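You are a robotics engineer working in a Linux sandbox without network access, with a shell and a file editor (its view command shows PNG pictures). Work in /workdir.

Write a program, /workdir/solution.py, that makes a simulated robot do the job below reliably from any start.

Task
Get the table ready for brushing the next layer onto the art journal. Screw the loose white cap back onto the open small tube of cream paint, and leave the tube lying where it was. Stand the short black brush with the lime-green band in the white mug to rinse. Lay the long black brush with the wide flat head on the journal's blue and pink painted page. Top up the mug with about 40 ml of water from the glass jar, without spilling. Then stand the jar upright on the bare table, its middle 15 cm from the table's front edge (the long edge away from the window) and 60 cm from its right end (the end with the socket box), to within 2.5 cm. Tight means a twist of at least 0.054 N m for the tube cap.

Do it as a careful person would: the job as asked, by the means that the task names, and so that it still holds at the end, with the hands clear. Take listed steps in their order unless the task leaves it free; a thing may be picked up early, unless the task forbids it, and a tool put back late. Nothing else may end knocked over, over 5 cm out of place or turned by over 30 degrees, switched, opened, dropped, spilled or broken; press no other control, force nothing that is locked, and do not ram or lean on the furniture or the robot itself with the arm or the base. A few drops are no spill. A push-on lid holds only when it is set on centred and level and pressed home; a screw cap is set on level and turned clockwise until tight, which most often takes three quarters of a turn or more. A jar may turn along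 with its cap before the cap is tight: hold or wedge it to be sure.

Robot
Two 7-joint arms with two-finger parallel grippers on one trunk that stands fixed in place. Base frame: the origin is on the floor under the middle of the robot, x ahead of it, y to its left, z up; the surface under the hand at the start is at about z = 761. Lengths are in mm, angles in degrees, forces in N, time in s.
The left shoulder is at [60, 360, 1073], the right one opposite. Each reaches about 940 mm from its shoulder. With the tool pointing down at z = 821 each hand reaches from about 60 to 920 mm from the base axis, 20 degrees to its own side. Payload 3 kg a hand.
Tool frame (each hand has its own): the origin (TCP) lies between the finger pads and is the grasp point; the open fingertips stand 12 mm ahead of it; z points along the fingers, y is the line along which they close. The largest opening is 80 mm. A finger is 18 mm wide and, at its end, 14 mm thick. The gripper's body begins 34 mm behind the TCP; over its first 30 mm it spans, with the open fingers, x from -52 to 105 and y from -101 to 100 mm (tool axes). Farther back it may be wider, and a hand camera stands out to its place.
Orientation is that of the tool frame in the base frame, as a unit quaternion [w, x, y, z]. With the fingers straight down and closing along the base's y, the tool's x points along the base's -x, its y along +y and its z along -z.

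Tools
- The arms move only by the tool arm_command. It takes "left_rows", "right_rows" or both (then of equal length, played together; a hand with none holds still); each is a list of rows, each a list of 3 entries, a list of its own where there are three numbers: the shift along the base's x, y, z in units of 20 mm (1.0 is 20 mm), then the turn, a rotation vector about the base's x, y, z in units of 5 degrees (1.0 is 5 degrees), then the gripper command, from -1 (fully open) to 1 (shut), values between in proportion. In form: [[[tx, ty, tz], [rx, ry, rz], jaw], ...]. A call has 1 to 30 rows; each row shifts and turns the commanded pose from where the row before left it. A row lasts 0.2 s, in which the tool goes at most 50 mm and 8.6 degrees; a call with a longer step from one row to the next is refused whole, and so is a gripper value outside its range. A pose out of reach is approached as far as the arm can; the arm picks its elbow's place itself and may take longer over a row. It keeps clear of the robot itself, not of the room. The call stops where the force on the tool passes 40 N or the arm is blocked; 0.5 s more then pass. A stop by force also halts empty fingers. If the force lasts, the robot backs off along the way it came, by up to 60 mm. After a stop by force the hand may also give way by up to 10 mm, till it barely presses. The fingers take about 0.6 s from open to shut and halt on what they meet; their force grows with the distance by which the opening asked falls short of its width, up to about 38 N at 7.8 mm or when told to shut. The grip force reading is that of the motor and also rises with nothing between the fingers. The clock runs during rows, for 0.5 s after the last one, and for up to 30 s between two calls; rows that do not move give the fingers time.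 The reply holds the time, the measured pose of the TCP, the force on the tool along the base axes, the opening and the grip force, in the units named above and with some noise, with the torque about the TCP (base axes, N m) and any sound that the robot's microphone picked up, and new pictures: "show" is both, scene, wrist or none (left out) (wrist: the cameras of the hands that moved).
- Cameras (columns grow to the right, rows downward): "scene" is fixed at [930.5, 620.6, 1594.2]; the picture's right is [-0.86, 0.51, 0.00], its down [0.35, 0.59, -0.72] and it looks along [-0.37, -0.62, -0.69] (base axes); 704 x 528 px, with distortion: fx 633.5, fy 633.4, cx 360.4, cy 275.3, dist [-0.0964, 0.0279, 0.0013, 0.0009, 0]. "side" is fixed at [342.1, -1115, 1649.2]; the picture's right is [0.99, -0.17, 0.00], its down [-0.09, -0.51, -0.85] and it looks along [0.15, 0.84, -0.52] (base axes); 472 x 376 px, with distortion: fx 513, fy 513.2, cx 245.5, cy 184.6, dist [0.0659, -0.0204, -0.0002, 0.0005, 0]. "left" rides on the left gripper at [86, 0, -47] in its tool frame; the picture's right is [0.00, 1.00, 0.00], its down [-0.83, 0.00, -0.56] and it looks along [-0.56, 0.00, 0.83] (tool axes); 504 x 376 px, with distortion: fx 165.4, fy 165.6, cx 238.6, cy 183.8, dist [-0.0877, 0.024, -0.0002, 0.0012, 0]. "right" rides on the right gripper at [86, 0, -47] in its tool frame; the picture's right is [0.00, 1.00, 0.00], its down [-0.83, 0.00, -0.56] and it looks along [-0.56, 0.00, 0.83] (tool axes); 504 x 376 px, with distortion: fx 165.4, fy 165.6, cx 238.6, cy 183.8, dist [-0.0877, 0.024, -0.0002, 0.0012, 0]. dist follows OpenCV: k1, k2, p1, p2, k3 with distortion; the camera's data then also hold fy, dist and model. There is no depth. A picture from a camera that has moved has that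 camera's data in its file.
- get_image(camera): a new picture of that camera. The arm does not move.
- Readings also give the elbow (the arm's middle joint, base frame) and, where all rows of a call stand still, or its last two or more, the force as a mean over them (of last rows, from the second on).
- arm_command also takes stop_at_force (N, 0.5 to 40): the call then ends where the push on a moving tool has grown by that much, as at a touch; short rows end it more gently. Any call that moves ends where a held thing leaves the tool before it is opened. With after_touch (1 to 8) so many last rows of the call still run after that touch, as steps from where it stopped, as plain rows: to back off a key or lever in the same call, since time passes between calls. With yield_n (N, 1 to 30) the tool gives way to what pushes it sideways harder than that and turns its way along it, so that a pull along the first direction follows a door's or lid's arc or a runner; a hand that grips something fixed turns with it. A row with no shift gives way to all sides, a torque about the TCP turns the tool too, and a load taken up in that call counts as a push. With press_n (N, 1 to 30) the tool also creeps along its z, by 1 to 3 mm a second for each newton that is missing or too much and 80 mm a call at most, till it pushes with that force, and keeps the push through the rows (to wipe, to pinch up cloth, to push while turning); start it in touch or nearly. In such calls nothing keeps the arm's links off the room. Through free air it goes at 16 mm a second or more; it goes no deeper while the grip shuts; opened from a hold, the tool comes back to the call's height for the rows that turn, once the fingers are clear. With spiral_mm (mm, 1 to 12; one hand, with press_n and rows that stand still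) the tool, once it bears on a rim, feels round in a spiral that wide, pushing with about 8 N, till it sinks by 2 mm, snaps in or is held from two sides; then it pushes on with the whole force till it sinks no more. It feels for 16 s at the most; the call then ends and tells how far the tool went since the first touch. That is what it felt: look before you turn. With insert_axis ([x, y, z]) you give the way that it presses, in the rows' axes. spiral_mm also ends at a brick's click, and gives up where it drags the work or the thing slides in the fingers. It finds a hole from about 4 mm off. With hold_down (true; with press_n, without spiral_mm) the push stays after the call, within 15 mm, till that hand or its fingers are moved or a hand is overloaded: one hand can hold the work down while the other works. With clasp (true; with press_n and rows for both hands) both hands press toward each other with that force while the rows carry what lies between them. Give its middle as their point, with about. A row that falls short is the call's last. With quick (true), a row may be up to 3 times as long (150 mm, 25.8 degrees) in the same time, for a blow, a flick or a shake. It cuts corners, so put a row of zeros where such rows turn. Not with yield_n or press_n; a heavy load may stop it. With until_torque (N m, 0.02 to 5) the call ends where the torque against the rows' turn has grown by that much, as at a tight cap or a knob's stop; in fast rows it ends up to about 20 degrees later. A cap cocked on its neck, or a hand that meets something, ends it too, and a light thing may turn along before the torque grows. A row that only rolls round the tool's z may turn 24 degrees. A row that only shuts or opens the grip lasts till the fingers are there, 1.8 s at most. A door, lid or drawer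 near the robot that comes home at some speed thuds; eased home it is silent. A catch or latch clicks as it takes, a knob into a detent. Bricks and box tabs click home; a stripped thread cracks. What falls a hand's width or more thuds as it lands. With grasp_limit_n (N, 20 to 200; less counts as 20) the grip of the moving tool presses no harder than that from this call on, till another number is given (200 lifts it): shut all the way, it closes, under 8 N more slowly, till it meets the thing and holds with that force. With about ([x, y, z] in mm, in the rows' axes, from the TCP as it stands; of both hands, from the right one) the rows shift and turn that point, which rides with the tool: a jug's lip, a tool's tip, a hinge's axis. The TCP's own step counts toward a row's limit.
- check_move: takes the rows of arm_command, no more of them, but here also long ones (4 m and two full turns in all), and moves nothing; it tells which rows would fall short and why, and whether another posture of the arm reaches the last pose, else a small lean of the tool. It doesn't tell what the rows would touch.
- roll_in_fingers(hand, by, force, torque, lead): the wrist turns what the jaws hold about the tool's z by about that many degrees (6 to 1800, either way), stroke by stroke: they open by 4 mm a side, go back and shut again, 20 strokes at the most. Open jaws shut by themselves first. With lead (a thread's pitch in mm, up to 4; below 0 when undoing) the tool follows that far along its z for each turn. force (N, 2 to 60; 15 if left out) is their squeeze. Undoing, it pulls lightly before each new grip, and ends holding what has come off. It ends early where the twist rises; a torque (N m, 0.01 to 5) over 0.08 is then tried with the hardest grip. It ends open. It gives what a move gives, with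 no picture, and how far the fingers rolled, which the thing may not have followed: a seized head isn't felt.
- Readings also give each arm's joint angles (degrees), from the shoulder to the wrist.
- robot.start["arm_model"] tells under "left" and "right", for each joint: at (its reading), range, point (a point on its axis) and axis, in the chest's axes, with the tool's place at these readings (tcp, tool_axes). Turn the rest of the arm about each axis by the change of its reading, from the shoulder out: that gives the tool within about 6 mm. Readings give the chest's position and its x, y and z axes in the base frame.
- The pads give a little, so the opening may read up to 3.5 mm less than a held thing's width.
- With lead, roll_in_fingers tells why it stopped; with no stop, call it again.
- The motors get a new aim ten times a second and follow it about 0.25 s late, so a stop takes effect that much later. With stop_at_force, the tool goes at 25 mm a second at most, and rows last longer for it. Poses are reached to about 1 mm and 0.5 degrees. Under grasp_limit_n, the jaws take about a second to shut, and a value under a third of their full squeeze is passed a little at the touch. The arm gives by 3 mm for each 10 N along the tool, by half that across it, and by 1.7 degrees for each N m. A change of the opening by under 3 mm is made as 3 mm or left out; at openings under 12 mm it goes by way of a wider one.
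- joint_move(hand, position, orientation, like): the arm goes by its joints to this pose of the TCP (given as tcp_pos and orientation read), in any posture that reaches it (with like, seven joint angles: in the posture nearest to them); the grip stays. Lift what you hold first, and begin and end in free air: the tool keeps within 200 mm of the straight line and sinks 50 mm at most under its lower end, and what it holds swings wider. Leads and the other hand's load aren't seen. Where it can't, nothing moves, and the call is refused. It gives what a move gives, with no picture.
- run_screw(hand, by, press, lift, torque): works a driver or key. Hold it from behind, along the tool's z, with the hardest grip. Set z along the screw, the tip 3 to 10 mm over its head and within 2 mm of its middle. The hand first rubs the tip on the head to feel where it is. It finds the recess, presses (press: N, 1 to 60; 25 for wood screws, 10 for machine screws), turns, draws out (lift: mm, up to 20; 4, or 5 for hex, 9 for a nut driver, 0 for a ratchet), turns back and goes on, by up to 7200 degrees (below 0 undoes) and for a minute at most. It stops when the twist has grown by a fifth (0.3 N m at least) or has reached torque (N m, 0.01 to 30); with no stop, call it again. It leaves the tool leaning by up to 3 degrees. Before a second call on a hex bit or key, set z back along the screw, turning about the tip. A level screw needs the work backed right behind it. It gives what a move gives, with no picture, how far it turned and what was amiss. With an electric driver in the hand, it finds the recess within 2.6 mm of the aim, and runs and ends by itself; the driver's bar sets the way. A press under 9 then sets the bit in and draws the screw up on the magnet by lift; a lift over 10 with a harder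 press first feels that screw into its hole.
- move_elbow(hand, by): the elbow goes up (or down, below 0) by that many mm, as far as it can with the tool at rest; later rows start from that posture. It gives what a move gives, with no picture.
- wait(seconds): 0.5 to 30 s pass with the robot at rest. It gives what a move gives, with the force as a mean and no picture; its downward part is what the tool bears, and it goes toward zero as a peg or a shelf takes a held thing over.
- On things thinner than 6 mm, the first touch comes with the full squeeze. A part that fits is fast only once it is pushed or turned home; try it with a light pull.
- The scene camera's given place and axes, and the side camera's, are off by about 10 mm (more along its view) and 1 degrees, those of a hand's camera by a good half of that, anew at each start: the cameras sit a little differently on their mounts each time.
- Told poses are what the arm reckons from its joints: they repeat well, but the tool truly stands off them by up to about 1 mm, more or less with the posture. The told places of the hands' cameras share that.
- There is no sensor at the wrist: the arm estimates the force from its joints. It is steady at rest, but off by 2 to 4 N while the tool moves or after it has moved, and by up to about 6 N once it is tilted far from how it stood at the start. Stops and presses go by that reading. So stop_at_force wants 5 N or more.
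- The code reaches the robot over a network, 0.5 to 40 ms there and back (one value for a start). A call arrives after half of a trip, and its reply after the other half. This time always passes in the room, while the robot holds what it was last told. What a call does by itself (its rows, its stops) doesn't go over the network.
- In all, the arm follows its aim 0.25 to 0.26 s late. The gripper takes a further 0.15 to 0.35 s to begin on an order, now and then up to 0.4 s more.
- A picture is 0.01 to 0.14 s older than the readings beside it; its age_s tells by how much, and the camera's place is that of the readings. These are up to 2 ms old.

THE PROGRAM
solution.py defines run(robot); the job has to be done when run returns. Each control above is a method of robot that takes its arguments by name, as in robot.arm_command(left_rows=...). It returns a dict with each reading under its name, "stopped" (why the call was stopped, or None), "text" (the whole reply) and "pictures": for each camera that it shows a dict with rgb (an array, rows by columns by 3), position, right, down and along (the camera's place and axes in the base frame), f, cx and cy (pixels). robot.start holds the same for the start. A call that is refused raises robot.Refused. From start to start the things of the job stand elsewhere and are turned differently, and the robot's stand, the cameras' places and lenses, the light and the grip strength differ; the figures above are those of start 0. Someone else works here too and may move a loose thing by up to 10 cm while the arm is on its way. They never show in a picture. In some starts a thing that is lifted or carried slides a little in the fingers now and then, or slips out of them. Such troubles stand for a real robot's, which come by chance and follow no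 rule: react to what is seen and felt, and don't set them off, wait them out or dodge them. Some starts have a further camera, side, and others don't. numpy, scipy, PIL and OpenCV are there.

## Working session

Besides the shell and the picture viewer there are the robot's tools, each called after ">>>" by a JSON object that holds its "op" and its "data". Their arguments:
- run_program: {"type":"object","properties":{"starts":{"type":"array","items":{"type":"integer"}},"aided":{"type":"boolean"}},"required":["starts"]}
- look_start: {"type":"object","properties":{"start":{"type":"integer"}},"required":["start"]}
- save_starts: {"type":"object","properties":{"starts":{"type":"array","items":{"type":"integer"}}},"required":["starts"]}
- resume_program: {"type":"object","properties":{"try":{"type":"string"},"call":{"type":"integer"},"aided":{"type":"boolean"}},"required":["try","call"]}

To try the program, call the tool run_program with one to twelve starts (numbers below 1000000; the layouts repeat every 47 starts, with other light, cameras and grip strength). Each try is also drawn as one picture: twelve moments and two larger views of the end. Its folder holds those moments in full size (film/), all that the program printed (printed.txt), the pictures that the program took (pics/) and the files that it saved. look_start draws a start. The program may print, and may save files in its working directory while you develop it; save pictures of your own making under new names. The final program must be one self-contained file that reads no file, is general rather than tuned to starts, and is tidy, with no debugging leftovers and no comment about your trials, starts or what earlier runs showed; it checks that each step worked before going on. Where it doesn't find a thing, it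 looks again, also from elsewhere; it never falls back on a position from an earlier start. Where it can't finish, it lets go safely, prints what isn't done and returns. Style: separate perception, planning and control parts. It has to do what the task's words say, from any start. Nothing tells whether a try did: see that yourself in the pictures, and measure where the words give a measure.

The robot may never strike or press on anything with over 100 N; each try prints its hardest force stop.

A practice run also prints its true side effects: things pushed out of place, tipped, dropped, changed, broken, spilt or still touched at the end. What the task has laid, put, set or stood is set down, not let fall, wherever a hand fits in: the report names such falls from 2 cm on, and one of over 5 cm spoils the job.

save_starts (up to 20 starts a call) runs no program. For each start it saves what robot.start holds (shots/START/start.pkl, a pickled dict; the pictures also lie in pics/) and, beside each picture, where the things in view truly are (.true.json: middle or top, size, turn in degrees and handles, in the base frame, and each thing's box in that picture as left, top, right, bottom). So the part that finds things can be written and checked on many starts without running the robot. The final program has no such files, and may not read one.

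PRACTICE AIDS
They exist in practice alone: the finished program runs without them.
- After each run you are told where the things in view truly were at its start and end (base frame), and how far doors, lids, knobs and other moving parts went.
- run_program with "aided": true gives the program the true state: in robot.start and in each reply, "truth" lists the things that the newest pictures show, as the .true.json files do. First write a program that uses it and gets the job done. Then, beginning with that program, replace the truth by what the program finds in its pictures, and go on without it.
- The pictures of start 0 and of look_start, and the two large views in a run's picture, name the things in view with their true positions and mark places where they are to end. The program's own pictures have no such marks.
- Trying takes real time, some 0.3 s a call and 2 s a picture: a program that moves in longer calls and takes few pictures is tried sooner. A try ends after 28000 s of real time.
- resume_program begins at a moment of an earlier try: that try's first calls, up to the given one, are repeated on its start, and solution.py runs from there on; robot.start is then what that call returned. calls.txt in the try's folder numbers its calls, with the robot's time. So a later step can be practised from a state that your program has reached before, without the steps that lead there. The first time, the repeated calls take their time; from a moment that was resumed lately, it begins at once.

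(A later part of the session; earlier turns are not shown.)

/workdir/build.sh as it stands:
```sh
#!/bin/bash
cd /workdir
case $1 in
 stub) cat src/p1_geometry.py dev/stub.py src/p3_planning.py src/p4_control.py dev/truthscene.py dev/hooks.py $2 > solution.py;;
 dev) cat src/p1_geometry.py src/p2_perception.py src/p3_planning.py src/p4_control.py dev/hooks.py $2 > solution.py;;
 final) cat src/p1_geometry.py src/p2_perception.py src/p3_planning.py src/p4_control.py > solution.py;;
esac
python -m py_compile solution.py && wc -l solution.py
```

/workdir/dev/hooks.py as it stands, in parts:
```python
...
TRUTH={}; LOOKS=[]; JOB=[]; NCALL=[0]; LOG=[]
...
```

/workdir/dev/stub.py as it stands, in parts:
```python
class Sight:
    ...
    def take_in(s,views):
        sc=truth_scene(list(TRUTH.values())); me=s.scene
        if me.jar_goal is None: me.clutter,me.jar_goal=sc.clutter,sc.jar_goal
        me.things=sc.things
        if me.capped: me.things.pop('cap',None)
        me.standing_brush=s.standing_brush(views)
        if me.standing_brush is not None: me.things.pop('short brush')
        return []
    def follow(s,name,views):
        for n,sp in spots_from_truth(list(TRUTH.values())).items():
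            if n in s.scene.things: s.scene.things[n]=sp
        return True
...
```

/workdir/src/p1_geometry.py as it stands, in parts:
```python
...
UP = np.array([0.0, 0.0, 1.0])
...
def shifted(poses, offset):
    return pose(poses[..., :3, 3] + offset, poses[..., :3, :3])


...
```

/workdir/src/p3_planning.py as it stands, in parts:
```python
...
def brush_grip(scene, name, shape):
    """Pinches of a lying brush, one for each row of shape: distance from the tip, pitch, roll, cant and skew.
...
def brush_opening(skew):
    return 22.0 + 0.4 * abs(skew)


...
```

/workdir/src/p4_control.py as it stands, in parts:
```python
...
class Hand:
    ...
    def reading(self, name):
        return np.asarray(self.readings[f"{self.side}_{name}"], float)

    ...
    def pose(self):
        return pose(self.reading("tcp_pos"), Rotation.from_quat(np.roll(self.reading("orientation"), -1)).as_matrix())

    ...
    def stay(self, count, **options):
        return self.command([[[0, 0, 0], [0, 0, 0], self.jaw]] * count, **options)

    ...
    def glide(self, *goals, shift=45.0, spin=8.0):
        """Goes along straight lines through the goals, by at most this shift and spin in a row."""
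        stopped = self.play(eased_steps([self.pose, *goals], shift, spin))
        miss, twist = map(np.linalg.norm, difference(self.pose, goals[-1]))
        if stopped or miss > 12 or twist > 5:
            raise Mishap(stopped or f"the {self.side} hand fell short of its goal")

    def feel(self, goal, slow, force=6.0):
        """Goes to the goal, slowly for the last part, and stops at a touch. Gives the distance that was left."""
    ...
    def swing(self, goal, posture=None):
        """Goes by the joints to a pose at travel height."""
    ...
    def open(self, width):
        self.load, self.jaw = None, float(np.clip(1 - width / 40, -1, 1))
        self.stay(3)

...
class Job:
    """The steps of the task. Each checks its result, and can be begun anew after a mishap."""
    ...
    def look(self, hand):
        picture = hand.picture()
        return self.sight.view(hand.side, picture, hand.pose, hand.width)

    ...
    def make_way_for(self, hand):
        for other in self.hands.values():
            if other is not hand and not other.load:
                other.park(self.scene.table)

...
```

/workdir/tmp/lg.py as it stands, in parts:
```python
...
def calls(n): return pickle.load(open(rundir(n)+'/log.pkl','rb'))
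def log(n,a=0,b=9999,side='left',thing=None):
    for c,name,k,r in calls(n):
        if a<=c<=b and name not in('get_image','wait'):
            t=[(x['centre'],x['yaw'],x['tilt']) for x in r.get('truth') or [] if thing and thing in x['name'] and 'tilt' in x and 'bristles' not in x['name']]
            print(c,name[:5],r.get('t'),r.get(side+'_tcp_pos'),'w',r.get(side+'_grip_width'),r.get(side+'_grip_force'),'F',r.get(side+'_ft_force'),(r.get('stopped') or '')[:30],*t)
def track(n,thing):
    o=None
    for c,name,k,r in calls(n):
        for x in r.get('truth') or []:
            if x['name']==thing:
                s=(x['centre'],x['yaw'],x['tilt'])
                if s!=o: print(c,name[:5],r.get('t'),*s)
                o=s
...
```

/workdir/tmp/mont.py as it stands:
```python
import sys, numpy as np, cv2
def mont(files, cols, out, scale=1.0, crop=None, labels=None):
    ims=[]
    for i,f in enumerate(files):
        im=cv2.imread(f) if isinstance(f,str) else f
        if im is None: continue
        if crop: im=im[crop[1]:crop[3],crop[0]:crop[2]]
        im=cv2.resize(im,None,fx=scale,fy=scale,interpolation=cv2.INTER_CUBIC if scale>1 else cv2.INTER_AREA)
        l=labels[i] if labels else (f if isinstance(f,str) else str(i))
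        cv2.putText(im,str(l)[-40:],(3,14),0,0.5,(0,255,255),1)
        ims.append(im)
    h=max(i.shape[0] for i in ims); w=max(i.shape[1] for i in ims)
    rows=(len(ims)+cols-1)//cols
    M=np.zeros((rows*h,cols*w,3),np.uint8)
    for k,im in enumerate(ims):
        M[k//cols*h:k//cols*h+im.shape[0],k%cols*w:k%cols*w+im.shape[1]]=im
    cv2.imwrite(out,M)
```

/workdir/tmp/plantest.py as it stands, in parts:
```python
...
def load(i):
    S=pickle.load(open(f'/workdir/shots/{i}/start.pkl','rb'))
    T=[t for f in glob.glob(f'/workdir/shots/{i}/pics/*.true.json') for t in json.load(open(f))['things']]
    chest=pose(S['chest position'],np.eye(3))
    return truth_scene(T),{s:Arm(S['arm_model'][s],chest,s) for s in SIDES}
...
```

>>> {"op": "run_program", "data": {"starts": [11,16,30], "aided": true}}

```text
start 11: the program ran to its end; ended at 557 s after 329 calls; force stops 0; side effects: cream tube was pushed out of place; picture: runs/017_start11/film.png
truly, at the start (base frame, mm): small cream paint tube middle [430.0, 80.0, 772.0], turned -90.0 degrees; lime-banded brush middle [866.0, -156.0, 766.0], turned -175.0 degrees; rinsing mug middle [915.0, -24.0, 810.0], turned -179.0 degrees; wide flat brush middle [624.0, -295.0, 767.0], turned 23.0 degrees; art journal middle [667.0, 22.0, 766.0], turned -89.0 degrees; water jar middle [818.0, -267.0, 825.0], turned 16.0 degrees; table front top [345.0, 0.0, 760.0], turned -90.0 degrees; clip lever middle [670.0, 101.0, 777.0], turned to -1.5 degrees (shut -31.0, open 30.0); large pink paint tube middle [682.0, 187.0, 774.0], turned -82.0 degrees; tube cap middle [743.0, 158.0, 779.0], turned 100.0 degrees; bulldog clip middle [669.0, 110.0, 769.0], turned -89.0 degrees; large peach paint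 tube middle [686.0, 240.0, 774.0], turned -90.0 degrees; nozzle cap middle [774.0, 201.0, 783.0], turned -82.0 degrees; nozzle cap middle [780.0, 240.0, 783.0], turned -90.0 degrees; painted page middle [667.0, 23.0, 771.0], turned to -0.0 degrees (shut 0.0, open 180.0); small red paint tube middle [808.0, 170.0, 770.0], turned 100.0 degrees
truly, at the end (base frame, mm): small cream paint tube middle [430.0, 80.0, 772.0], turned -89.0 degrees; lime-banded brush middle [929.0, 11.0, 843.0], turned -120.0 degrees; rinsing mug middle [915.0, -24.0, 810.0], turned -179.0 degrees; wide flat brush middle [660.0, 17.0, 777.0], turned 28.0 degrees; art journal middle [667.0, 22.0, 766.0], turned -89.0 degrees; water jar middle [367.0, -254.0, 824.0], turned -32.0 degrees; table front top [345.0, 0.0, 760.0], turned -90.0 degrees; white canvas board middle [562.0, 530.0, 761.0], turned -87.0 degrees; large white paint tube middle [578.0, 666.0, 773.0], turned -91.0 degrees
truly, parts that move: clip lever turns from -31 (shut) to 30 (open) degrees: -1.5 at the start, -31 to -1.5 on the way, -1.5 at the end; painted page turns from 0 (shut) to 180 (open) degrees: -0 at the start, -0 to -0 on the way, -0 at the end; wooden bristle brush bristles turns from -45 (shut) to 45 (open) degrees: 0 at the start, 0 to 0 on the way, 0 at the end; cream paint dab slides from 0 (shut) to 1 (open) mm: -0 at the start, -0 to -0 on the way, -0 at the end; peach paint dab slides from 0 (shut) to 1 (open) mm: -0 at the start, -0 to -0 on the way, -0 at the end; pink paint dab slides from 0 (shut) to 1 (open) mm: -0 at the start, -0 to -0 on the way, -0 at the end; red paint dab slides from 0 (shut) to 1 (open) mm: -0 at the start, -0 to -0 on the way, -0 at the end; wide flat brush bristles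 turns from -45 (shut) to 45 (open) degrees: 0.1 at the start, -0.6 to 0.1 on the way, 0.1 at the end
  dbg cap [ 0.7 -0.5 16.6] [-0.5 -0.2 -0.4] 6.6
  STOP 96 roll_in_fingers the twist at the wrist rose to the torque asked for
  dbg roll 464.0 2.2 the twist at the wrist rose to the torque asked for
  SOUND 103 heard: thud
  STOP 103 arm_command stopped in row 23 (left hand): the held thing left the tool; the commanded pose is now the measured one
trouble: the tube slipped out of the fingers
  dbg short brush right [ 90.   -12.     0.     4.55  20.  ] gap 0.3 [-0.  0. -0.]
  dbg short brush left [152.  22. 180.   0.   0.] gap 0.8 [0. 0. 0.]
  dbg stand 60.0 31.0 0.8 5.2
  dbg long brush right [110.   0.   0.   0.   0.] gap 1.0 [-0.  0.  0.]
  dbg touch 5.8
  dbg owed 40.0 199.0 right [ 76.  -1. -15.  30.] -12.0 34.0
  dbg owed 0.0 159.0 right [ 76.  -1. -15.  30.] -12.0 34.0
all done
cpu 22

start 16: the program ran to its end; ended at 578 s after 371 calls; force stops 0; side effects: none; picture: runs/017_start16/film.png
truly, at the start (base frame, mm): small cream paint tube middle [430.0, 280.0, 772.0], turned -90.0 degrees; lime-banded brush middle [928.0, 260.0, 766.0], turned -98.0 degrees; rinsing mug middle [833.0, 105.0, 810.0], turned -100.0 degrees; wide flat brush middle [710.0, -212.0, 766.0], turned -161.0 degrees; art journal middle [667.0, 222.0, 766.0], turned -89.0 degrees; water jar middle [888.0, -105.0, 825.0], turned -134.0 degrees; table front top [345.0, 200.0, 760.0], turned -90.0 degrees; pink grid ruler middle [524.0, 329.0, 762.0], turned -91.0 degrees; tube cap middle [400.0, 140.0, 769.0], turned -90.0 degrees; clip lever middle [670.0, 301.0, 777.0], turned to -1.5 degrees (shut -31.0, open 30.0); painted page middle [667.0, 223.0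, 771.0], turned to -0.0 degrees (shut 0.0, open 180.0); bulldog clip middle [669.0, 310.0, 769.0], turned -89.0 degrees; large pink paint tube middle [682.0, 387.0, 774.0], turned -82.0 degrees; ribbon offcut middle [573.0, 471.0, 762.0], its own corners [[555.0, 488.0, 762.0], [578.0, 450.0, 762.0], [591.0, 455.0, 762.0], [568.0, 493.0, 762.0]], 100% lying open; cream paint dab middle [589.0, 38.0, 765.0], slid to -0.0 (shut 0.0, open 1.0); tube cap middle [743.0, 358.0, 779.0], turned 100.0 degrees
truly, at the end (base frame, mm): small cream paint tube middle [346.0, 273.0, 772.0], turned -83.0 degrees; lime-banded brush middle [928.0, 260.0, 766.0], turned -98.0 degrees; rinsing mug middle [833.0, 105.0, 810.0], turned -100.0 degrees; wide flat brush middle [710.0, -212.0, 766.0], turned -161.0 degrees; art journal middle [667.0, 222.0, 766.0], turned -89.0 degrees; water jar middle [888.0, -105.0, 825.0], turned -134.0 degrees; table front top [345.0, 200.0, 760.0], turned -90.0 degrees; ribbon offcut middle [573.0, 471.0, 762.0], its own corners [[555.0, 488.0, 762.0], [578.0, 450.0, 762.0], [591.0, 455.0, 762.0], [568.0, 493.0, 762.0]], 100% lying open; pink grid ruler middle [524.0, 329.0, 762.0], turned -91.0 degrees
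truly, parts that move: clip lever turns from -31 (shut) to 30 (open) degrees: -1.5 at the start, -1.5 to -1.5 on the way, -1.5 at the end; painted page turns from 0 (shut) to 180 (open) degrees: -0 at the start, -0 to -0 on the way, -0 at the end; cream paint dab slides from 0 (shut) to 1 (open) mm: -0 at the start, -0 to -0 on the way, -0 at the end; peach paint dab slides from 0 (shut) to 1 (open) mm: -0 at the start, -0 to -0 on the way, -0 at the end; pink paint dab slides from 0 (shut) to 1 (open) mm: -0 at the start, -0 to -0 on the way, -0 at the end; red paint dab slides from 0 (shut) to 1 (open) mm: -0 at the start, -0 to -0 on the way, -0 at the end; lime-banded brush bristles turns from -45 (shut) to 45 (open) degrees: 0.1 at the start, 0.1 to 0.1 on the way, 0.1 at the end; wide flat brush bristles turns from -45 (shut) to 45 (open) degrees: 0.1 at the start, 0.1 to 0.1 on the way, 0.1 at the end
  SOUND 79 heard: thud
  STOP 79 arm_command stopped in row 7 (left hand): the held thing left the tool; the commanded pose is now the measured one
trouble: the tube slipped out of the fingers
  SOUND 164 heard: thud
  STOP 164 arm_command stopped in row 8 (left hand): the held thing left the tool; the commanded pose is now the measured one
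trouble: the tube slipped out of the fingers
trouble: there is no safe way for the tube
  STOP 301 arm_command stopped in row 4 (right hand): the held thing left the tool; the commanded pose is now the measured one
trouble: the cap slipped out of the fingers
trouble: there is no safe way for the tube
not done: screw the cap onto the tube; stand the short brush in the mug; lay the long brush on the page; top up the mug and stand the jar in its place
cpu 9

start 30: the program ran to its end; ended at 1006 s after 543 calls; force stops 0; side effects: none; picture: runs/017_start30/film.png
truly, at the start (base frame, mm): small cream paint tube middle [430.0, 380.0, 772.0], turned -90.0 degrees; lime-banded brush middle [942.0, 188.0, 766.0], turned 94.0 degrees; rinsing mug middle [686.0, 20.0, 810.0], turned 90.0 degrees; wide flat brush middle [615.0, -54.0, 767.0], turned 1.0 degrees; art journal middle [667.0, 322.0, 766.0], turned -89.0 degrees; water jar middle [823.0, -12.0, 825.0], turned 161.0 degrees; table front top [345.0, 300.0, 760.0], turned -90.0 degrees; heat tool switch middle [736.0, -171.0, 816.0], slid to 0.0 (shut 0.0, open 12.0); wide flat brush bristles middle [730.0, -51.0, 766.0], turned to 0.1 degrees (shut -45.0, open 45.0); cream paint dab middle [589.0, 138.0, 765.0], slid to -0.0 (shut 0.0, open 1.0); peach paint dab middle [615.0, 132.0, 765.0], slid to -0.0 (shut 0.0, open 1.0); pink paint dab middle [636.0, 129.0, 765.0], slid to -0.0 (shut 0.0, open 1.0); red paint dab middle [663.0, 129.0, 765.0], slid to -0.0 (shut 0.0, open 1.0); heat tool middle [742.0, -171.0, 786.0], turned 2.0 degrees; pink grid ruler middle [524.0, 429.0, 762.0], turned -91.0 degrees; paint palette middle [659.0, 144.0, 762.0], turned -92.0 degrees
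truly, at the end (base frame, mm): small cream paint tube middle [430.0, 379.0, 772.0], turned -90.0 degrees; lime-banded brush middle [715.0, 41.0, 846.0], turned -120.0 degrees; rinsing mug middle [686.0, 20.0, 810.0], turned 90.0 degrees; wide flat brush middle [659.0, 320.0, 777.0], turned 26.0 degrees; art journal middle [667.0, 322.0, 766.0], turned -89.0 degrees; water jar middle [365.0, 50.0, 824.0], turned 128.0 degrees; table front top [345.0, 300.0, 760.0], turned -90.0 degrees; tube cap middle [496.0, 379.0, 781.0], turned -29.0 degrees; pink grid ruler middle [524.0, 429.0, 762.0], turned -91.0 degrees; ribbon offcut middle [574.0, 571.0, 762.0], its own corners [[555.0, 588.0, 762.0], [579.0, 549.0, 762.0], [591.0, 555.0, 762.0], [568.0, 593.0, 762.0]], 100% lying open
truly, parts that move: heat tool switch slides from 0 (shut) to 12 (open) mm: 0 at the start, 0 to 0 on the way, 0 at the end; wide flat brush bristles turns from -45 (shut) to 45 (open) degrees: 0.1 at the start, -1.2 to 0.1 on the way, 0.1 at the end; cream paint dab slides from 0 (shut) to 1 (open) mm: -0 at the start, -0 to -0 on the way, -0 at the end; peach paint dab slides from 0 (shut) to 1 (open) mm: -0 at the start, -0 to -0 on the way, -0 at the end; pink paint dab slides from 0 (shut) to 1 (open) mm: -0 at the start, -0 to -0 on the way, -0 at the end; red paint dab slides from 0 (shut) to 1 (open) mm: -0 at the start, -0 to -0 on the way, -0 at the end; clip lever turns from -31 (shut) to 30 (open) degrees: -1.5 at the start, -31 to -1.5 on the way, -1.5 at the end; painted page turns from 0 (shut) to 180 (open) degrees: -0 at the start, -0 to -0 on the way, -0 at the end
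  dbg cap [-0.6  0.5 13.6] [-0.2 -1.5 -0.3] 7.1
  STOP 96 roll_in_fingers the twist at the wrist rose to the torque asked for
  dbg roll 463.0 1.9 the twist at the wrist rose to the torque asked for
  dbg short brush left [ 50.   -37.     0.    -4.55  60.  ] gap -0.1 [-0. -0.  0.]
trouble: the fingers closed to 0 mm on the short brush
  dbg short brush left [ 30.   -37.     0.    -4.55  35.  ] gap 0.9 [-0. -0.  0.]
trouble: the fingers closed to 0 mm on the short brush
  dbg short brush left [ 30.   -37.     0.    -4.55  20.  ] gap 0.2 [-0. -0.  0.]
  SOUND 253 heard: thud
  STOP 253 joint_move stopped (left hand): the held thing left the tool; the commanded pose is now the measured one
trouble: the short brush slipped out of the fingers
  dbg short brush left [90.  0.  0.  0.  0.] gap -0.3 [ 0. -0.  0.]
  dbg short brush left [152.  12.   0.   0.   0.] gap 0.6 [0. 0. 0.]
trouble: the fingers closed to 0 mm on the short brush
  dbg short brush left [152.  12.   0.   0.   0.] gap -0.4 [0. 0. 0.]
  dbg stand 60.0 31.0 0.4 4.2
  dbg long brush left [135.  12.   0.   0.   0.] gap 0.5 [-0.  0.  0.]
  dbg touch 4.3
  dbg owed 40.0 199.0 right [ 76.   1. -30.  30.] 12.0 34.0
  dbg owed 0.0 159.0 right [ 76.   1. -30.  30.] 12.0 34.0
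all done
cpu 151
```

```bash
cd /workdir/tmp && cat > t2.py <<'E'
from lg import *
log('17_11',100,105,'left','small cream'); print(); track('17_11','small cream paint tube')
print(); log('17_16',76,80,'left','small cream'); log('17_16',161,165,'left','small cream'); log('17_16',295,303,'right','tube cap')
print(); log('17_30',247,255,'left','lime')
E
python t2.py | cut -c1-220
```

```text
101 arm_c 184.7 [425.3, 60.9, 910.3] w 39.9 20.2 F [3.7, -1.1, -0.1]  ([425.0, 60.0, 892.0], 178.0, 0)
102 joint 187.4 [425.2, 61.0, 910.5] w 39.9 19.5 F [4.2, -0.7, -1.2]  ([425.0, 60.0, 892.0], 178.0, 0)
103 arm_c 192.5 [436.7, 70.5, 851.1] w 29.7 0.0 F [1.7, -0.8, 0.6] stopped in row 23 (left hand): ([352.0, 49.0, 773.0], 19.0, 83)
104 arm_c 195.0 [436.4, 71.0, 1091.2] w 0.0 15.2 F [1.8, -2.0, 0.3]  ([350.0, 49.0, 772.0], 18.0, 83)
105 joint 196.8 [409.9, 249.9, 1091.1] w 0.0 15.5 F [1.4, -1.5, 0.1]  ([350.0, 49.0, 772.0], 18.0, 83)

1 joint 1.7 [430.0, 80.0, 772.0] -90.0 82
78 arm_c 111.1 [430.0, 80.0, 827.0] -90.0 82
79 arm_c 117.6 [426.0, 67.0, 894.0] -173.0 18
80 arm_c 119.1 [425.0, 59.0, 894.0] -180.0 1
81 wait 120.1 [425.0, 59.0, 893.0] -180.0 1
94 arm_c 140.5 [425.0, 60.0, 892.0] -180.0 0
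96 roll_ 180.4 [425.0, 60.0, 892.0] 178.0 0
103 arm_c 192.5 [352.0, 49.0, 773.0] 19.0 83
104 arm_c 195.0 [350.0, 49.0, 772.0] 18.0 83
163 arm_c 282.0 [350.0, 48.0, 772.0] 19.0 83
165 arm_c 285.2 [351.0, 49.0, 826.0] 19.0 83
166 arm_c 291.9 [407.0, 88.0, 840.0] 146.0 82
167 arm_c 298.0 [429.0, 77.0, 827.0] -89.0 83
168 arm_c 300.7 [430.0, 79.0, 785.0] -89.0 83
169 arm_c 303.6 [430.0, 80.0, 772.0] -89.0 83

76 arm_c 112.6 [448.7, 279.5, 774.7] w 39.6 19.7 F [0.0, 0.5, -0.9]  ([430.0, 279.0, 772.0], -90.0, 82)
77 arm_c 113.8 [448.7, 279.5, 774.7] w 39.2 33.0 F [-0.1, 0.8, -0.9]  ([430.0, 279.0, 772.0], -90.0, 82)
78 arm_c 115.9 [446.9, 279.6, 831.2] w 39.2 33.4 F [-0.7, -0.2, -1.4]  ([429.0, 279.0, 828.0], -90.0, 82)
79 arm_c 117.6 [442.8, 224.3, 839.0] w 19.4 0.1 F [-0.6, 2.1, 0.0] stopped in row 7 (left hand):  ([392.0, 273.0, 772.0], -95.0, 83)
80 arm_c 119.2 [442.9, 224.4, 838.9] w 0.0 25.8 F [-0.1, 1.2, -1.3]  ([393.0, 274.0, 772.0], -95.0, 83)
161 arm_c 246.0 [411.2, 272.7, 775.4] w 65.9 0.0 F [-0.4, 0.3, -0.6]  ([393.0, 274.0, 772.0], -95.0, 83)
162 arm_c 248.3 [411.1, 272.7, 775.4] w 39.6 19.6 F [-0.5, 0.3, -0.7]  ([393.0, 274.0, 772.0], -95.0, 83)
163 arm_c 249.5 [411.2, 272.7, 775.4] w 39.2 33.1 F [-0.5, 0.3, -0.7]  ([393.0, 274.0, 772.0], -95.0, 83)
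164 arm_c 251.8 [411.1, 272.9, 830.1] w 2.9 0.0 F [0.5, -1.5, -0.5] stopped in row 8 (left hand):  ([346.0, 273.0, 772.0], -83.0, 83)
165 arm_c 253.3 [411.1, 273.1, 830.1] w 0.0 23.3 F [-2.2, 0.2, -0.1]  ([346.0, 273.0, 772.0], -83.0, 83)
295 arm_c 456.0 [374.5, -230.3, 810.1] w 56.2 0.1 F [1.7, 3.3, 0.5]  ([375.0, -230.0, 769.0], -14.0, 0)
296 arm_c 458.1 [374.9, -230.4, 780.9] w 56.2 0.0 F [2.1, 0.7, 1.7]  ([375.0, -230.0, 769.0], -14.0, 0)
297 arm_c 460.1 [374.9, -229.9, 774.3] w 56.2 0.3 F [-0.6, 1.2, 2.1]  ([375.0, -230.0, 769.0], -14.0, 0)
298 arm_c 462.0 [374.9, -229.8, 774.3] w 35.6 20.7 F [-0.6, 1.0, 2.0]  ([375.0, -230.0, 770.0], -14.0, 0)
299 arm_c 463.1 [374.9, -229.8, 774.3] w 35.3 32.9 F [-0.6, 1.0, 2.0]  ([375.0, -230.0, 770.0], -14.0, 0)
300 arm_c 465.1 [374.9, -229.5, 819.2] w 35.3 33.6 F [0.5, 2.7, 1.3]  ([375.0, -229.0, 815.0], -14.0, 0)
301 arm_c 466.1 [374.9, -229.7, 817.8] w 25.6 0.0 F [0.4, 3.4, 1.6] stopped in row 4 (right hand): ([378.0, -225.0, 769.0], 7.0, 0)
302 arm_c 468.9 [374.9, -229.8, 1091.2] w 0.0 23.6 F [0.2, 1.3, -1.1]  ([378.0, -225.0, 769.0], 7.0, 0)
303 joint 473.6 [349.8, -530.3, 1111.4] w 0.0 23.0 F [0.0, 2.1, 1.3] 

247 arm_c 493.2 [936.1, 253.1, 794.9] w 29.4 0.0 F [-1.7, 1.0, -0.6]  ([978.0, 207.0, 765.0], 131.0, 45)
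248 arm_c 496.3 [936.2, 253.5, 779.3] w 29.4 0.1 F [-1.5, 1.3, -0.6]  ([978.0, 207.0, 765.0], 131.0, 45)
249 arm_c 499.4 [937.0, 253.5, 782.1] w 6.2 23.8 F [-1.3, 1.2, 3.5]  ([986.0, 214.0, 766.0], 139.0, 73)
250 arm_c 500.5 [937.0, 253.4, 782.1] w 5.8 44.4 F [-1.7, 0.6, 3.1]  ([986.0, 214.0, 766.0], 139.0, 74)
251 arm_c 502.2 [935.3, 253.1, 816.4] w 4.5 43.9 F [-0.1, 0.3, 0.2]  ([988.0, 219.0, 796.0], 146.0, 71)
252 arm_c 505.9 [754.7, 275.2, 1090.5] w 4.5 43.8 F [-1.0, 1.0, -0.7]  ([801.0, 244.0, 1055.0], 145.0, 75)
253 joint 509.4 [632.3, 130.8, 1042.6] w 0.0 34.0 F [-1.8, -1.7, -0.5] stopped (left hand): the held  ([585.0, 230.0, 773.0], -100.0, 6)
254 arm_c 510.6 [632.9, 132.0, 1091.2] w 0.0 34.2 F [-0.5, 0.9, -1.0]  ([585.0, 230.0, 773.0], -100.0, 6)
255 joint 513.3 [409.2, 250.6, 1091.1] w 0.0 34.3 F [0.5, -0.2, -0.1]  ([585.0, 230.0, 773.0], -100.0, 6)
```

View /workdir/runs/017_start11/film.png

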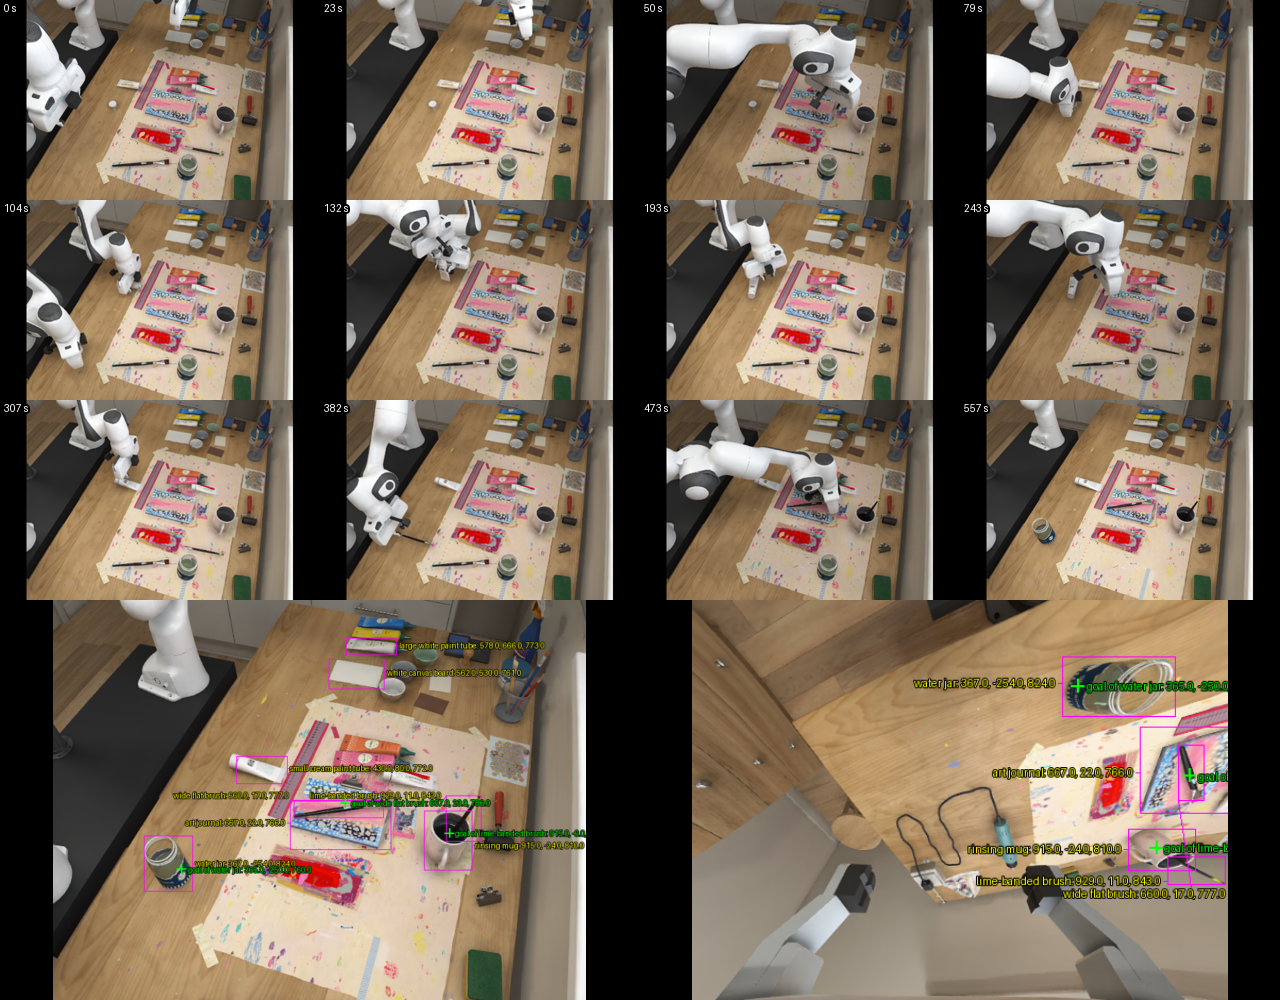

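```bash
cd /workdir/tmp && cat > t2.py <<'E'
from lg import *
C=calls('17_30')
idx=[c for c,n,k,r in C if k.get('grasp_limit_n')==20 and 'left_rows' in k]
print(idx)
for c in idx[1:]:
    print(); log('17_30',c-1,c+2,'left','lime')
E
python t2.py | cut -c1-200; cat ../shots/30/pics/000_left.true.json | python -c "
import json,sys
for t in json.load(sys.stdin)['things']:
    if 'brush' in t['name']: print(t)"
```

```text
[76, 125, 187, 249, 312, 339, 401, 434]

124 arm_c 256.4 [937.8, 229.7, 779.6] w 46.4 0.0 F [-0.3, -0.5, -0.1]  ([942.0, 188.0, 766.0], 94.0, 1)
125 arm_c 259.7 [938.9, 229.8, 784.2] w 0.0 33.7 F [-0.6, -1.2, 7.8]  ([958.0, 194.0, 766.0], 115.0, 1)
126 arm_c 260.8 [938.9, 229.9, 784.2] w 0.0 34.6 F [-0.5, -1.1, 7.8]  ([958.0, 194.0, 766.0], 114.0, 1)
127 arm_c 262.9 [938.7, 229.8, 784.4] w 46.6 0.0 F [-0.5, -1.1, 0.7]  ([958.0, 194.0, 766.0], 114.0, 1)

186 arm_c 376.2 [932.6, 251.0, 780.3] w 36.5 0.1 F [-1.6, 0.3, 0.4]  ([958.0, 194.0, 766.0], 114.0, 1)
187 arm_c 378.9 [932.8, 249.7, 783.5] w 0.0 33.6 F [-1.9, -0.7, 6.8]  ([977.0, 206.0, 766.0], 131.0, 27)
188 arm_c 380.0 [932.8, 249.7, 783.5] w 0.0 34.2 F [-1.9, -0.6, 6.8]  ([977.0, 206.0, 766.0], 131.0, 27)
189 arm_c 382.0 [932.7, 249.5, 783.6] w 36.0 0.0 F [-1.0, 0.8, 1.5]  ([978.0, 207.0, 765.0], 131.0, 45)

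248 arm_c 496.3 [936.2, 253.5, 779.3] w 29.4 0.1 F [-1.5, 1.3, -0.6]  ([978.0, 207.0, 765.0], 131.0, 45)
249 arm_c 499.4 [937.0, 253.5, 782.1] w 6.2 23.8 F [-1.3, 1.2, 3.5]  ([986.0, 214.0, 766.0], 139.0, 73)
250 arm_c 500.5 [937.0, 253.4, 782.1] w 5.8 44.4 F [-1.7, 0.6, 3.1]  ([986.0, 214.0, 766.0], 139.0, 74)
251 arm_c 502.2 [935.3, 253.1, 816.4] w 4.5 43.9 F [-0.1, 0.3, 0.2]  ([988.0, 219.0, 796.0], 146.0, 71)

311 arm_c 619.0 [583.2, 226.9, 773.5] w 22.1 0.0 F [-1.2, 1.3, -0.2]  ([585.0, 230.0, 773.0], -100.0, 6)
312 arm_c 621.0 [583.2, 226.9, 773.5] w 9.0 19.9 F [-1.2, 1.2, -0.1]  ([584.0, 230.0, 774.0], -100.0, 6)
313 arm_c 622.1 [583.2, 227.0, 773.9] w 8.6 43.6 F [-1.1, 0.9, 0.1]  ([584.0, 230.0, 774.0], -100.0, 6)
314 arm_c 623.8 [585.0, 227.9, 814.1] w 8.6 44.4 F [-2.5, 0.9, -1.3]  ([586.0, 231.0, 814.0], -101.0, 6)

338 arm_c 662.6 [339.2, 50.4, 776.0] w 23.7 0.1 F [-1.3, -0.1, 0.1]  ([398.0, 50.0, 765.0], 0.0, 0)
339 arm_c 664.7 [339.0, 49.5, 779.1] w 0.0 0.2 F [-0.8, -0.2, 9.7]  ([398.0, 48.0, 765.0], -1.0, 65)
340 arm_c 665.8 [338.9, 49.5, 779.1] w 0.0 0.2 F [-0.8, -0.1, 9.6]  ([398.0, 48.0, 765.0], -1.0, 66)
341 arm_c 667.7 [338.7, 49.6, 779.3] w 24.0 0.2 F [-1.0, 0.3, -0.6]  ([398.0, 50.0, 764.0], -4.0, 43)

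400 arm_c 779.5 [338.5, 54.1, 775.0] w 21.4 0.1 F [-0.5, 1.4, -0.5]  ([398.0, 50.0, 764.0], -4.0, 43)
401 arm_c 781.9 [338.6, 54.1, 775.4] w 4.5 23.4 F [-0.7, 1.1, -0.2]  ([398.0, 50.0, 764.0], -4.0, 43)
402 arm_c 783.0 [338.7, 54.0, 775.3] w 4.2 44.4 F [-0.8, 1.4, 2.2]  ([398.0, 50.0, 764.0], -4.0, 43)
403 arm_c 784.7 [338.5, 54.1, 814.3] w 4.2 43.7 F [-0.6, 0.1, -1.0]  ([398.0, 51.0, 803.0], -3.0, 44)

433 arm_c 829.9 [603.2, -54.5, 775.9] w 22.1 0.1 F [-1.6, -0.9, -1.1]  ([715.0, 41.0, 846.0], -120.0, 63)
434 arm_c 831.8 [603.1, -54.6, 776.0] w 10.4 18.8 F [-1.5, -1.0, -1.0]  ([715.0, 41.0, 846.0], -120.0, 63)
435 arm_c 832.9 [603.1, -54.6, 776.1] w 9.9 40.1 F [-1.6, -0.9, -1.0]  ([715.0, 41.0, 846.0], -120.0, 63)
436 arm_c 834.6 [602.8, -54.1, 815.0] w 9.9 40.6 F [-0.8, -1.2, -1.4]  ([715.0, 41.0, 846.0], -120.0, 63)
{'name': 'lime-banded brush', 'centre': [942.0, 188.0, 766.0], 'size': [163.0, 12.0, 10.0], 'yaw': 94.0, 'tilt': 1, 'foot_top_z': [760.0, 772.0], 'box': [161, 229, 199, 233]}
{'name': 'wide flat brush', 'centre': [615.0, -54.0, 767.0], 'size': [214.0, 19.0, 12.0], 'yaw': 1.0, 'tilt': 1, 'foot_top_z': [760.0, 774.0], 'box': [67, 128, 102, 184]}
{'name': 'wide flat brush bristles', 'centre': [730.0, -51.0, 766.0], 'moves': 'turns', 'axis': [-0.02, 1.0, 0.0], 'pivot': [723.0, -52.0, 766.0], 'now': 0.1, 'shut_open': [-45.0, 45.0]}
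```

```bash
cd /workdir && cat > tmp/x1.py <<'E'
def _run(robot):
    job=Job(robot); job.sight.take_in([]); sc=job.scene; h=job.hands['right']
    job.make_way_for(h)
    T=lambda: TRUTH['lime-banded brush']
    def G(shape):
        job.sight.follow('',[]); return brush_grip(sc,'short brush',np.array([shape],float))[0][0]
    g=G([152,0,0,0,0]); h.swing(shifted(g,UP*300)); h.glide(shifted(g,UP*100)); job.look(h)
    n=0
    for method in ('plain','press'):
      for shape in [(152,0,0,0,0),(152,12,0,0,0),(152,22,0,0,0),(152,37,0,0,0),(162,0,0,0,0),(162,12,0,0,0),(152,0,0,4.5,0),(152,-12,0,-4.5,0),(90,0,0,0,20),(90,0,0,0,-35),(90,0,0,0,48),(90,0,0,0,-60),(90,37,0,0,20),(90,37,0,0,-35),(50,37,0,0,35),(50,37,0,0,-48),(30,37,0,0,0)]:
       try:
        g=G(shape); op=brush_opening(shape[4])
        h.open(op); h.glide(shifted(g,UP*22),shift=25); h.glide(shifted(g,UP*8),shift=8)
        gap=h.feel(shifted(g,-UP*5),slow=13,force=5)-5; z0=h.pose[2,3]; f0=h.reading('ft_force')[2]
        h.jaw=1.
        st=h.stay(3,grasp_limit_n=20,**({'press_n':3} if method=='press' else {}))
        w,dz,f1=h.width,h.pose[2,3]-z0,h.reading('ft_force')[2]
        h.glide(shifted(h.pose,UP*12),shift=4); w2=h.width; zz=T()['centre'][2]; h.feel(shifted(h.pose,-UP*11.5),slow=12)
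        h.open(op); h.glide(shifted(h.pose,UP*22))
        print(method,shape,'gap',round(gap,1),'F',f0,f1,'dz',round(dz,1),'w',w,w2,'z',zz,'tilt',T()['tilt'],T()['yaw'])
       except Mishap as m: print(m); h.open(30); h.glide(shifted(h.pose,UP*22))
E
./build.sh stub tmp/x1.py
```

```text
1471 solution.py
```

>>> {"op": "run_program", "data": {"starts": [17], "aided": true}}

```text
start 17: the program ran to its end; ended at 480 s after 291 calls; force stops 1, the hardest at 40 N; side effects: none; picture: runs/018_start17/film.png
truly, at the start (base frame, mm): small cream paint tube middle [430.0, 130.0, 772.0], turned -90.0 degrees; lime-banded brush middle [573.0, -274.0, 766.0], turned 29.0 degrees; rinsing mug middle [833.0, -45.0, 810.0], turned -100.0 degrees; wide flat brush middle [858.0, -232.0, 767.0], turned 179.0 degrees; art journal middle [667.0, 72.0, 766.0], turned -89.0 degrees; water jar middle [865.0, -161.0, 825.0], turned 1.0 degrees; table front top [345.0, 50.0, 760.0], turned -90.0 degrees; pink grid ruler middle [524.0, 179.0, 762.0], turned -91.0 degrees; heat tool switch middle [736.0, -421.0, 816.0], slid to 0.0 (shut 0.0, open 12.0); clip lever middle [670.0, 151.0, 777.0], turned to -1.5 degrees (shut -31.0, open 30.0); bulldog clip middle [669.0, 160.0, 769.0], turned -89.0 degrees; lime-banded brush bristles middle [649.0, -232.0, 765.0], turned to 0.1 degrees (shut -45.0, open 45.0); ribbon offcut middle [573.0, 321.0, 762.0], its own corners [[555.0, 338.0, 762.0], [578.0, 300.0, 762.0], [591.0, 305.0, 762.0], [568.0, 343.0, 762.0]], 100% lying open; large pink paint tube middle [682.0, 237.0, 774.0], turned -82.0 degrees; painted page middle [667.0, 73.0, 771.0], turned to -0.0 degrees (shut 0.0, open 180.0); heat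 tool middle [742.0, -420.0, 786.0], turned 2.0 degrees
truly, at the end (base frame, mm): small cream paint tube middle [430.0, 130.0, 772.0], turned -90.0 degrees; lime-banded brush middle [594.0, -291.0, 765.0], turned -19.0 degrees; rinsing mug middle [833.0, -45.0, 810.0], turned -100.0 degrees; wide flat brush middle [858.0, -232.0, 767.0], turned 179.0 degrees; art journal middle [667.0, 72.0, 766.0], turned -89.0 degrees; water jar middle [865.0, -161.0, 825.0], turned 1.0 degrees; table front top [345.0, 50.0, 760.0], turned -90.0 degrees; lime-banded brush bristles middle [676.0, -319.0, 767.0], turned to -0.4 degrees (shut -45.0, open 45.0); wide flat brush bristles middle [743.0, -230.0, 766.0], turned to 0.1 degrees (shut -45.0, open 45.0); heat tool switch middle [736.0, -421.0, 816.0], slid to 0.0 (shut 0.0, open 12.0); heat tool middle [742.0, -420.0, 786.0], turned 2.0 degrees; red paint dab middle [663.0, -121.0, 765.0], slid to -0.0 (shut 0.0, open 1.0); pink paint dab middle [636.0, -121.0, 765.0], slid to -0.0 (shut 0.0, open 1.0); peach paint dab middle [615.0, -118.0, 765.0], slid to -0.0 (shut 0.0, open 1.0); paint palette middle [659.0, -106.0, 762.0], turned -92.0 degrees; cream paint dab middle [589.0, -112.0, 765.0], slid to -0.0 (shut 0.0, open 1.0)
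truly, parts that move: heat tool switch slides from 0 (shut) to 12 (open) mm: 0 at the start, 0 to 0 on the way, 0 at the end; clip lever turns from -31 (shut) to 30 (open) degrees: -1.5 at the start, -1.5 to -1.5 on the way, -1.5 at the end; lime-banded brush bristles turns from -45 (shut) to 45 (open) degrees: 0.1 at the start, -2.2 to 0.1 on the way, -0.4 at the end; painted page turns from 0 (shut) to 180 (open) degrees: -0 at the start, -0 to -0 on the way, -0 at the end; cream paint dab slides from 0 (shut) to 1 (open) mm: -0 at the start, -0 to -0 on the way, -0 at the end; peach paint dab slides from 0 (shut) to 1 (open) mm: -0 at the start, -0 to -0 on the way, -0 at the end; pink paint dab slides from 0 (shut) to 1 (open) mm: -0 at the start, -0 to -0 on the way, -0 at the end; red paint dab slides from 0 (shut) to 1 (open) mm: -0 at the start, -0 to -0 on the way, -0 at the end
5, 0) gap -0.4 F 0.2 0.1 dz 0.0 w 5.3 5.3 z 778.0 tilt 1 29.0
plain (90, 0, 0, 0, 20) gap -0.6 F -0.1 0.5 dz 0.0 w 6.5 6.8 z 778.0 tilt 0 49.0
plain (90, 0, 0, 0, -35) gap -0.5 F 1.7 1.3 dz 0.1 w 6.5 6.5 z 778.0 tilt 45 14.0
plain (90, 0, 0, 0, 48) gap -0.3 F 0.7 0.4 dz 0.0 w 6.5 6.5 z 777.0 tilt 45 62.0
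plain (90, 0, 0, 0, -60) gap -0.2 F -0.3 -0.4 dz 0.1 w 6.5 6.5 z 778.0 tilt 45 2.0
the right hand fell short of its goal
the right hand fell short of its goal
  STOP 124 arm_command stopped in row 5 (right hand): the held thing left the tool; the commanded pose is now the measured one
stopped in row 5 (right hand): the held thing left the tool; the commanded pose is now the measured one
  STOP 131 arm_command stopped in row 3 (right hand): the held thing left the tool; the commanded pose is now the measured one
plain (50, 37, 0, 0, -48) gap 2.6 F 2.6 1.1 dz 5.9 w 0.0 0.0 z 765.0 tilt 45 20.0
plain (30, 37, 0, 0, 0) gap 8.1 F 2.0 1.4 dz 0.9 w 0.0 0.0 z 765.0 tilt 45 19.0
press (152, 0, 0, 0, 0) gap -0.4 F -0.9 3.4 dz -0.2 w 4.7 4.7 z 776.0 tilt 45 18.0
press (152, 12, 0, 0, 0) gap -0.4 F -1.1 4.7 dz 0.1 w 5.0 5.0 z 776.0 tilt 45 17.0
press (152, 22, 0, 0, 0) gap -0.5 F 2.0 2.3 dz 0.0 w 4.7 4.7 z 777.0 tilt 45 17.0
the right hand fell short of its goal
press (162, 0, 0, 0, 0) gap -0.4 F 1.1 3.3 dz 0.0 w 4.7 4.7 z 776.0 tilt 45 17.0
press (162, 12, 0, 0, 0) gap -0.5 F -0.1 2.9 dz -0.1 w 4.7 4.7 z 776.0 tilt 45 16.0
press (152, 0, 0, 4.5, 0) gap -1.1 F 1.9 3.7 dz -0.1 w 4.7 4.7 z 777.0 tilt 45 15.0
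press (152, -12, 0, -4.5, 0) gap -0.6 F 1.0 4.4 dz -0.2 w 5.0 4.7 z 772.0 tilt 45 15.0
press (90, 0, 0, 0, 20) gap -0.4 F 0.7 2.0 dz 0.0 w 6.8 6.5 z 777.0 tilt 45 35.0
press (90, 0, 0, 0, -35) gap -0.2 F 0.0 2.7 dz -0.1 w 7.1 7.1 z 777.0 tilt 45 0.0
press (90, 0, 0, 0, 48) gap -0.4 F 0.8 4.1 dz 0.1 w 6.5 6.5 z 778.0 tilt 45 48.0
press (90, 0, 0, 0, -60) gap -0.4 F 0.9 2.2 dz 0.2 w 6.5 6.5 z 778.0 tilt 45 -12.0
press (90, 37, 0, 0, 20) gap 1.5 F -1.4 2.9 dz 0.5 w 6.5 6.5 z 776.0 tilt 45 8.0
press (90, 37, 0, 0, -35) gap 2.7 F 0.0 4.7 dz 0.3 w 6.2 6.2 z 776.0 tilt 45 -25.0
  STOP 271 arm_command stopped in row 4 (right hand): the held thing left the tool; the commanded pose is now the measured one
stopped in row 4 (right hand): the held thing left the tool; the commanded pose is now the measured one
press (50, 37, 0, 0, -48) gap 2.5 F -0.9 5.0 dz 5.6 w 0.0 0.0 z 765.0 tilt 53 -19.0
press (30, 37, 0, 0, 0) gap 7.0 F 1.3 3.8 dz 2.1 w 0.0 0.0 z 765.0 tilt 53 -19.0
cpu 1
```

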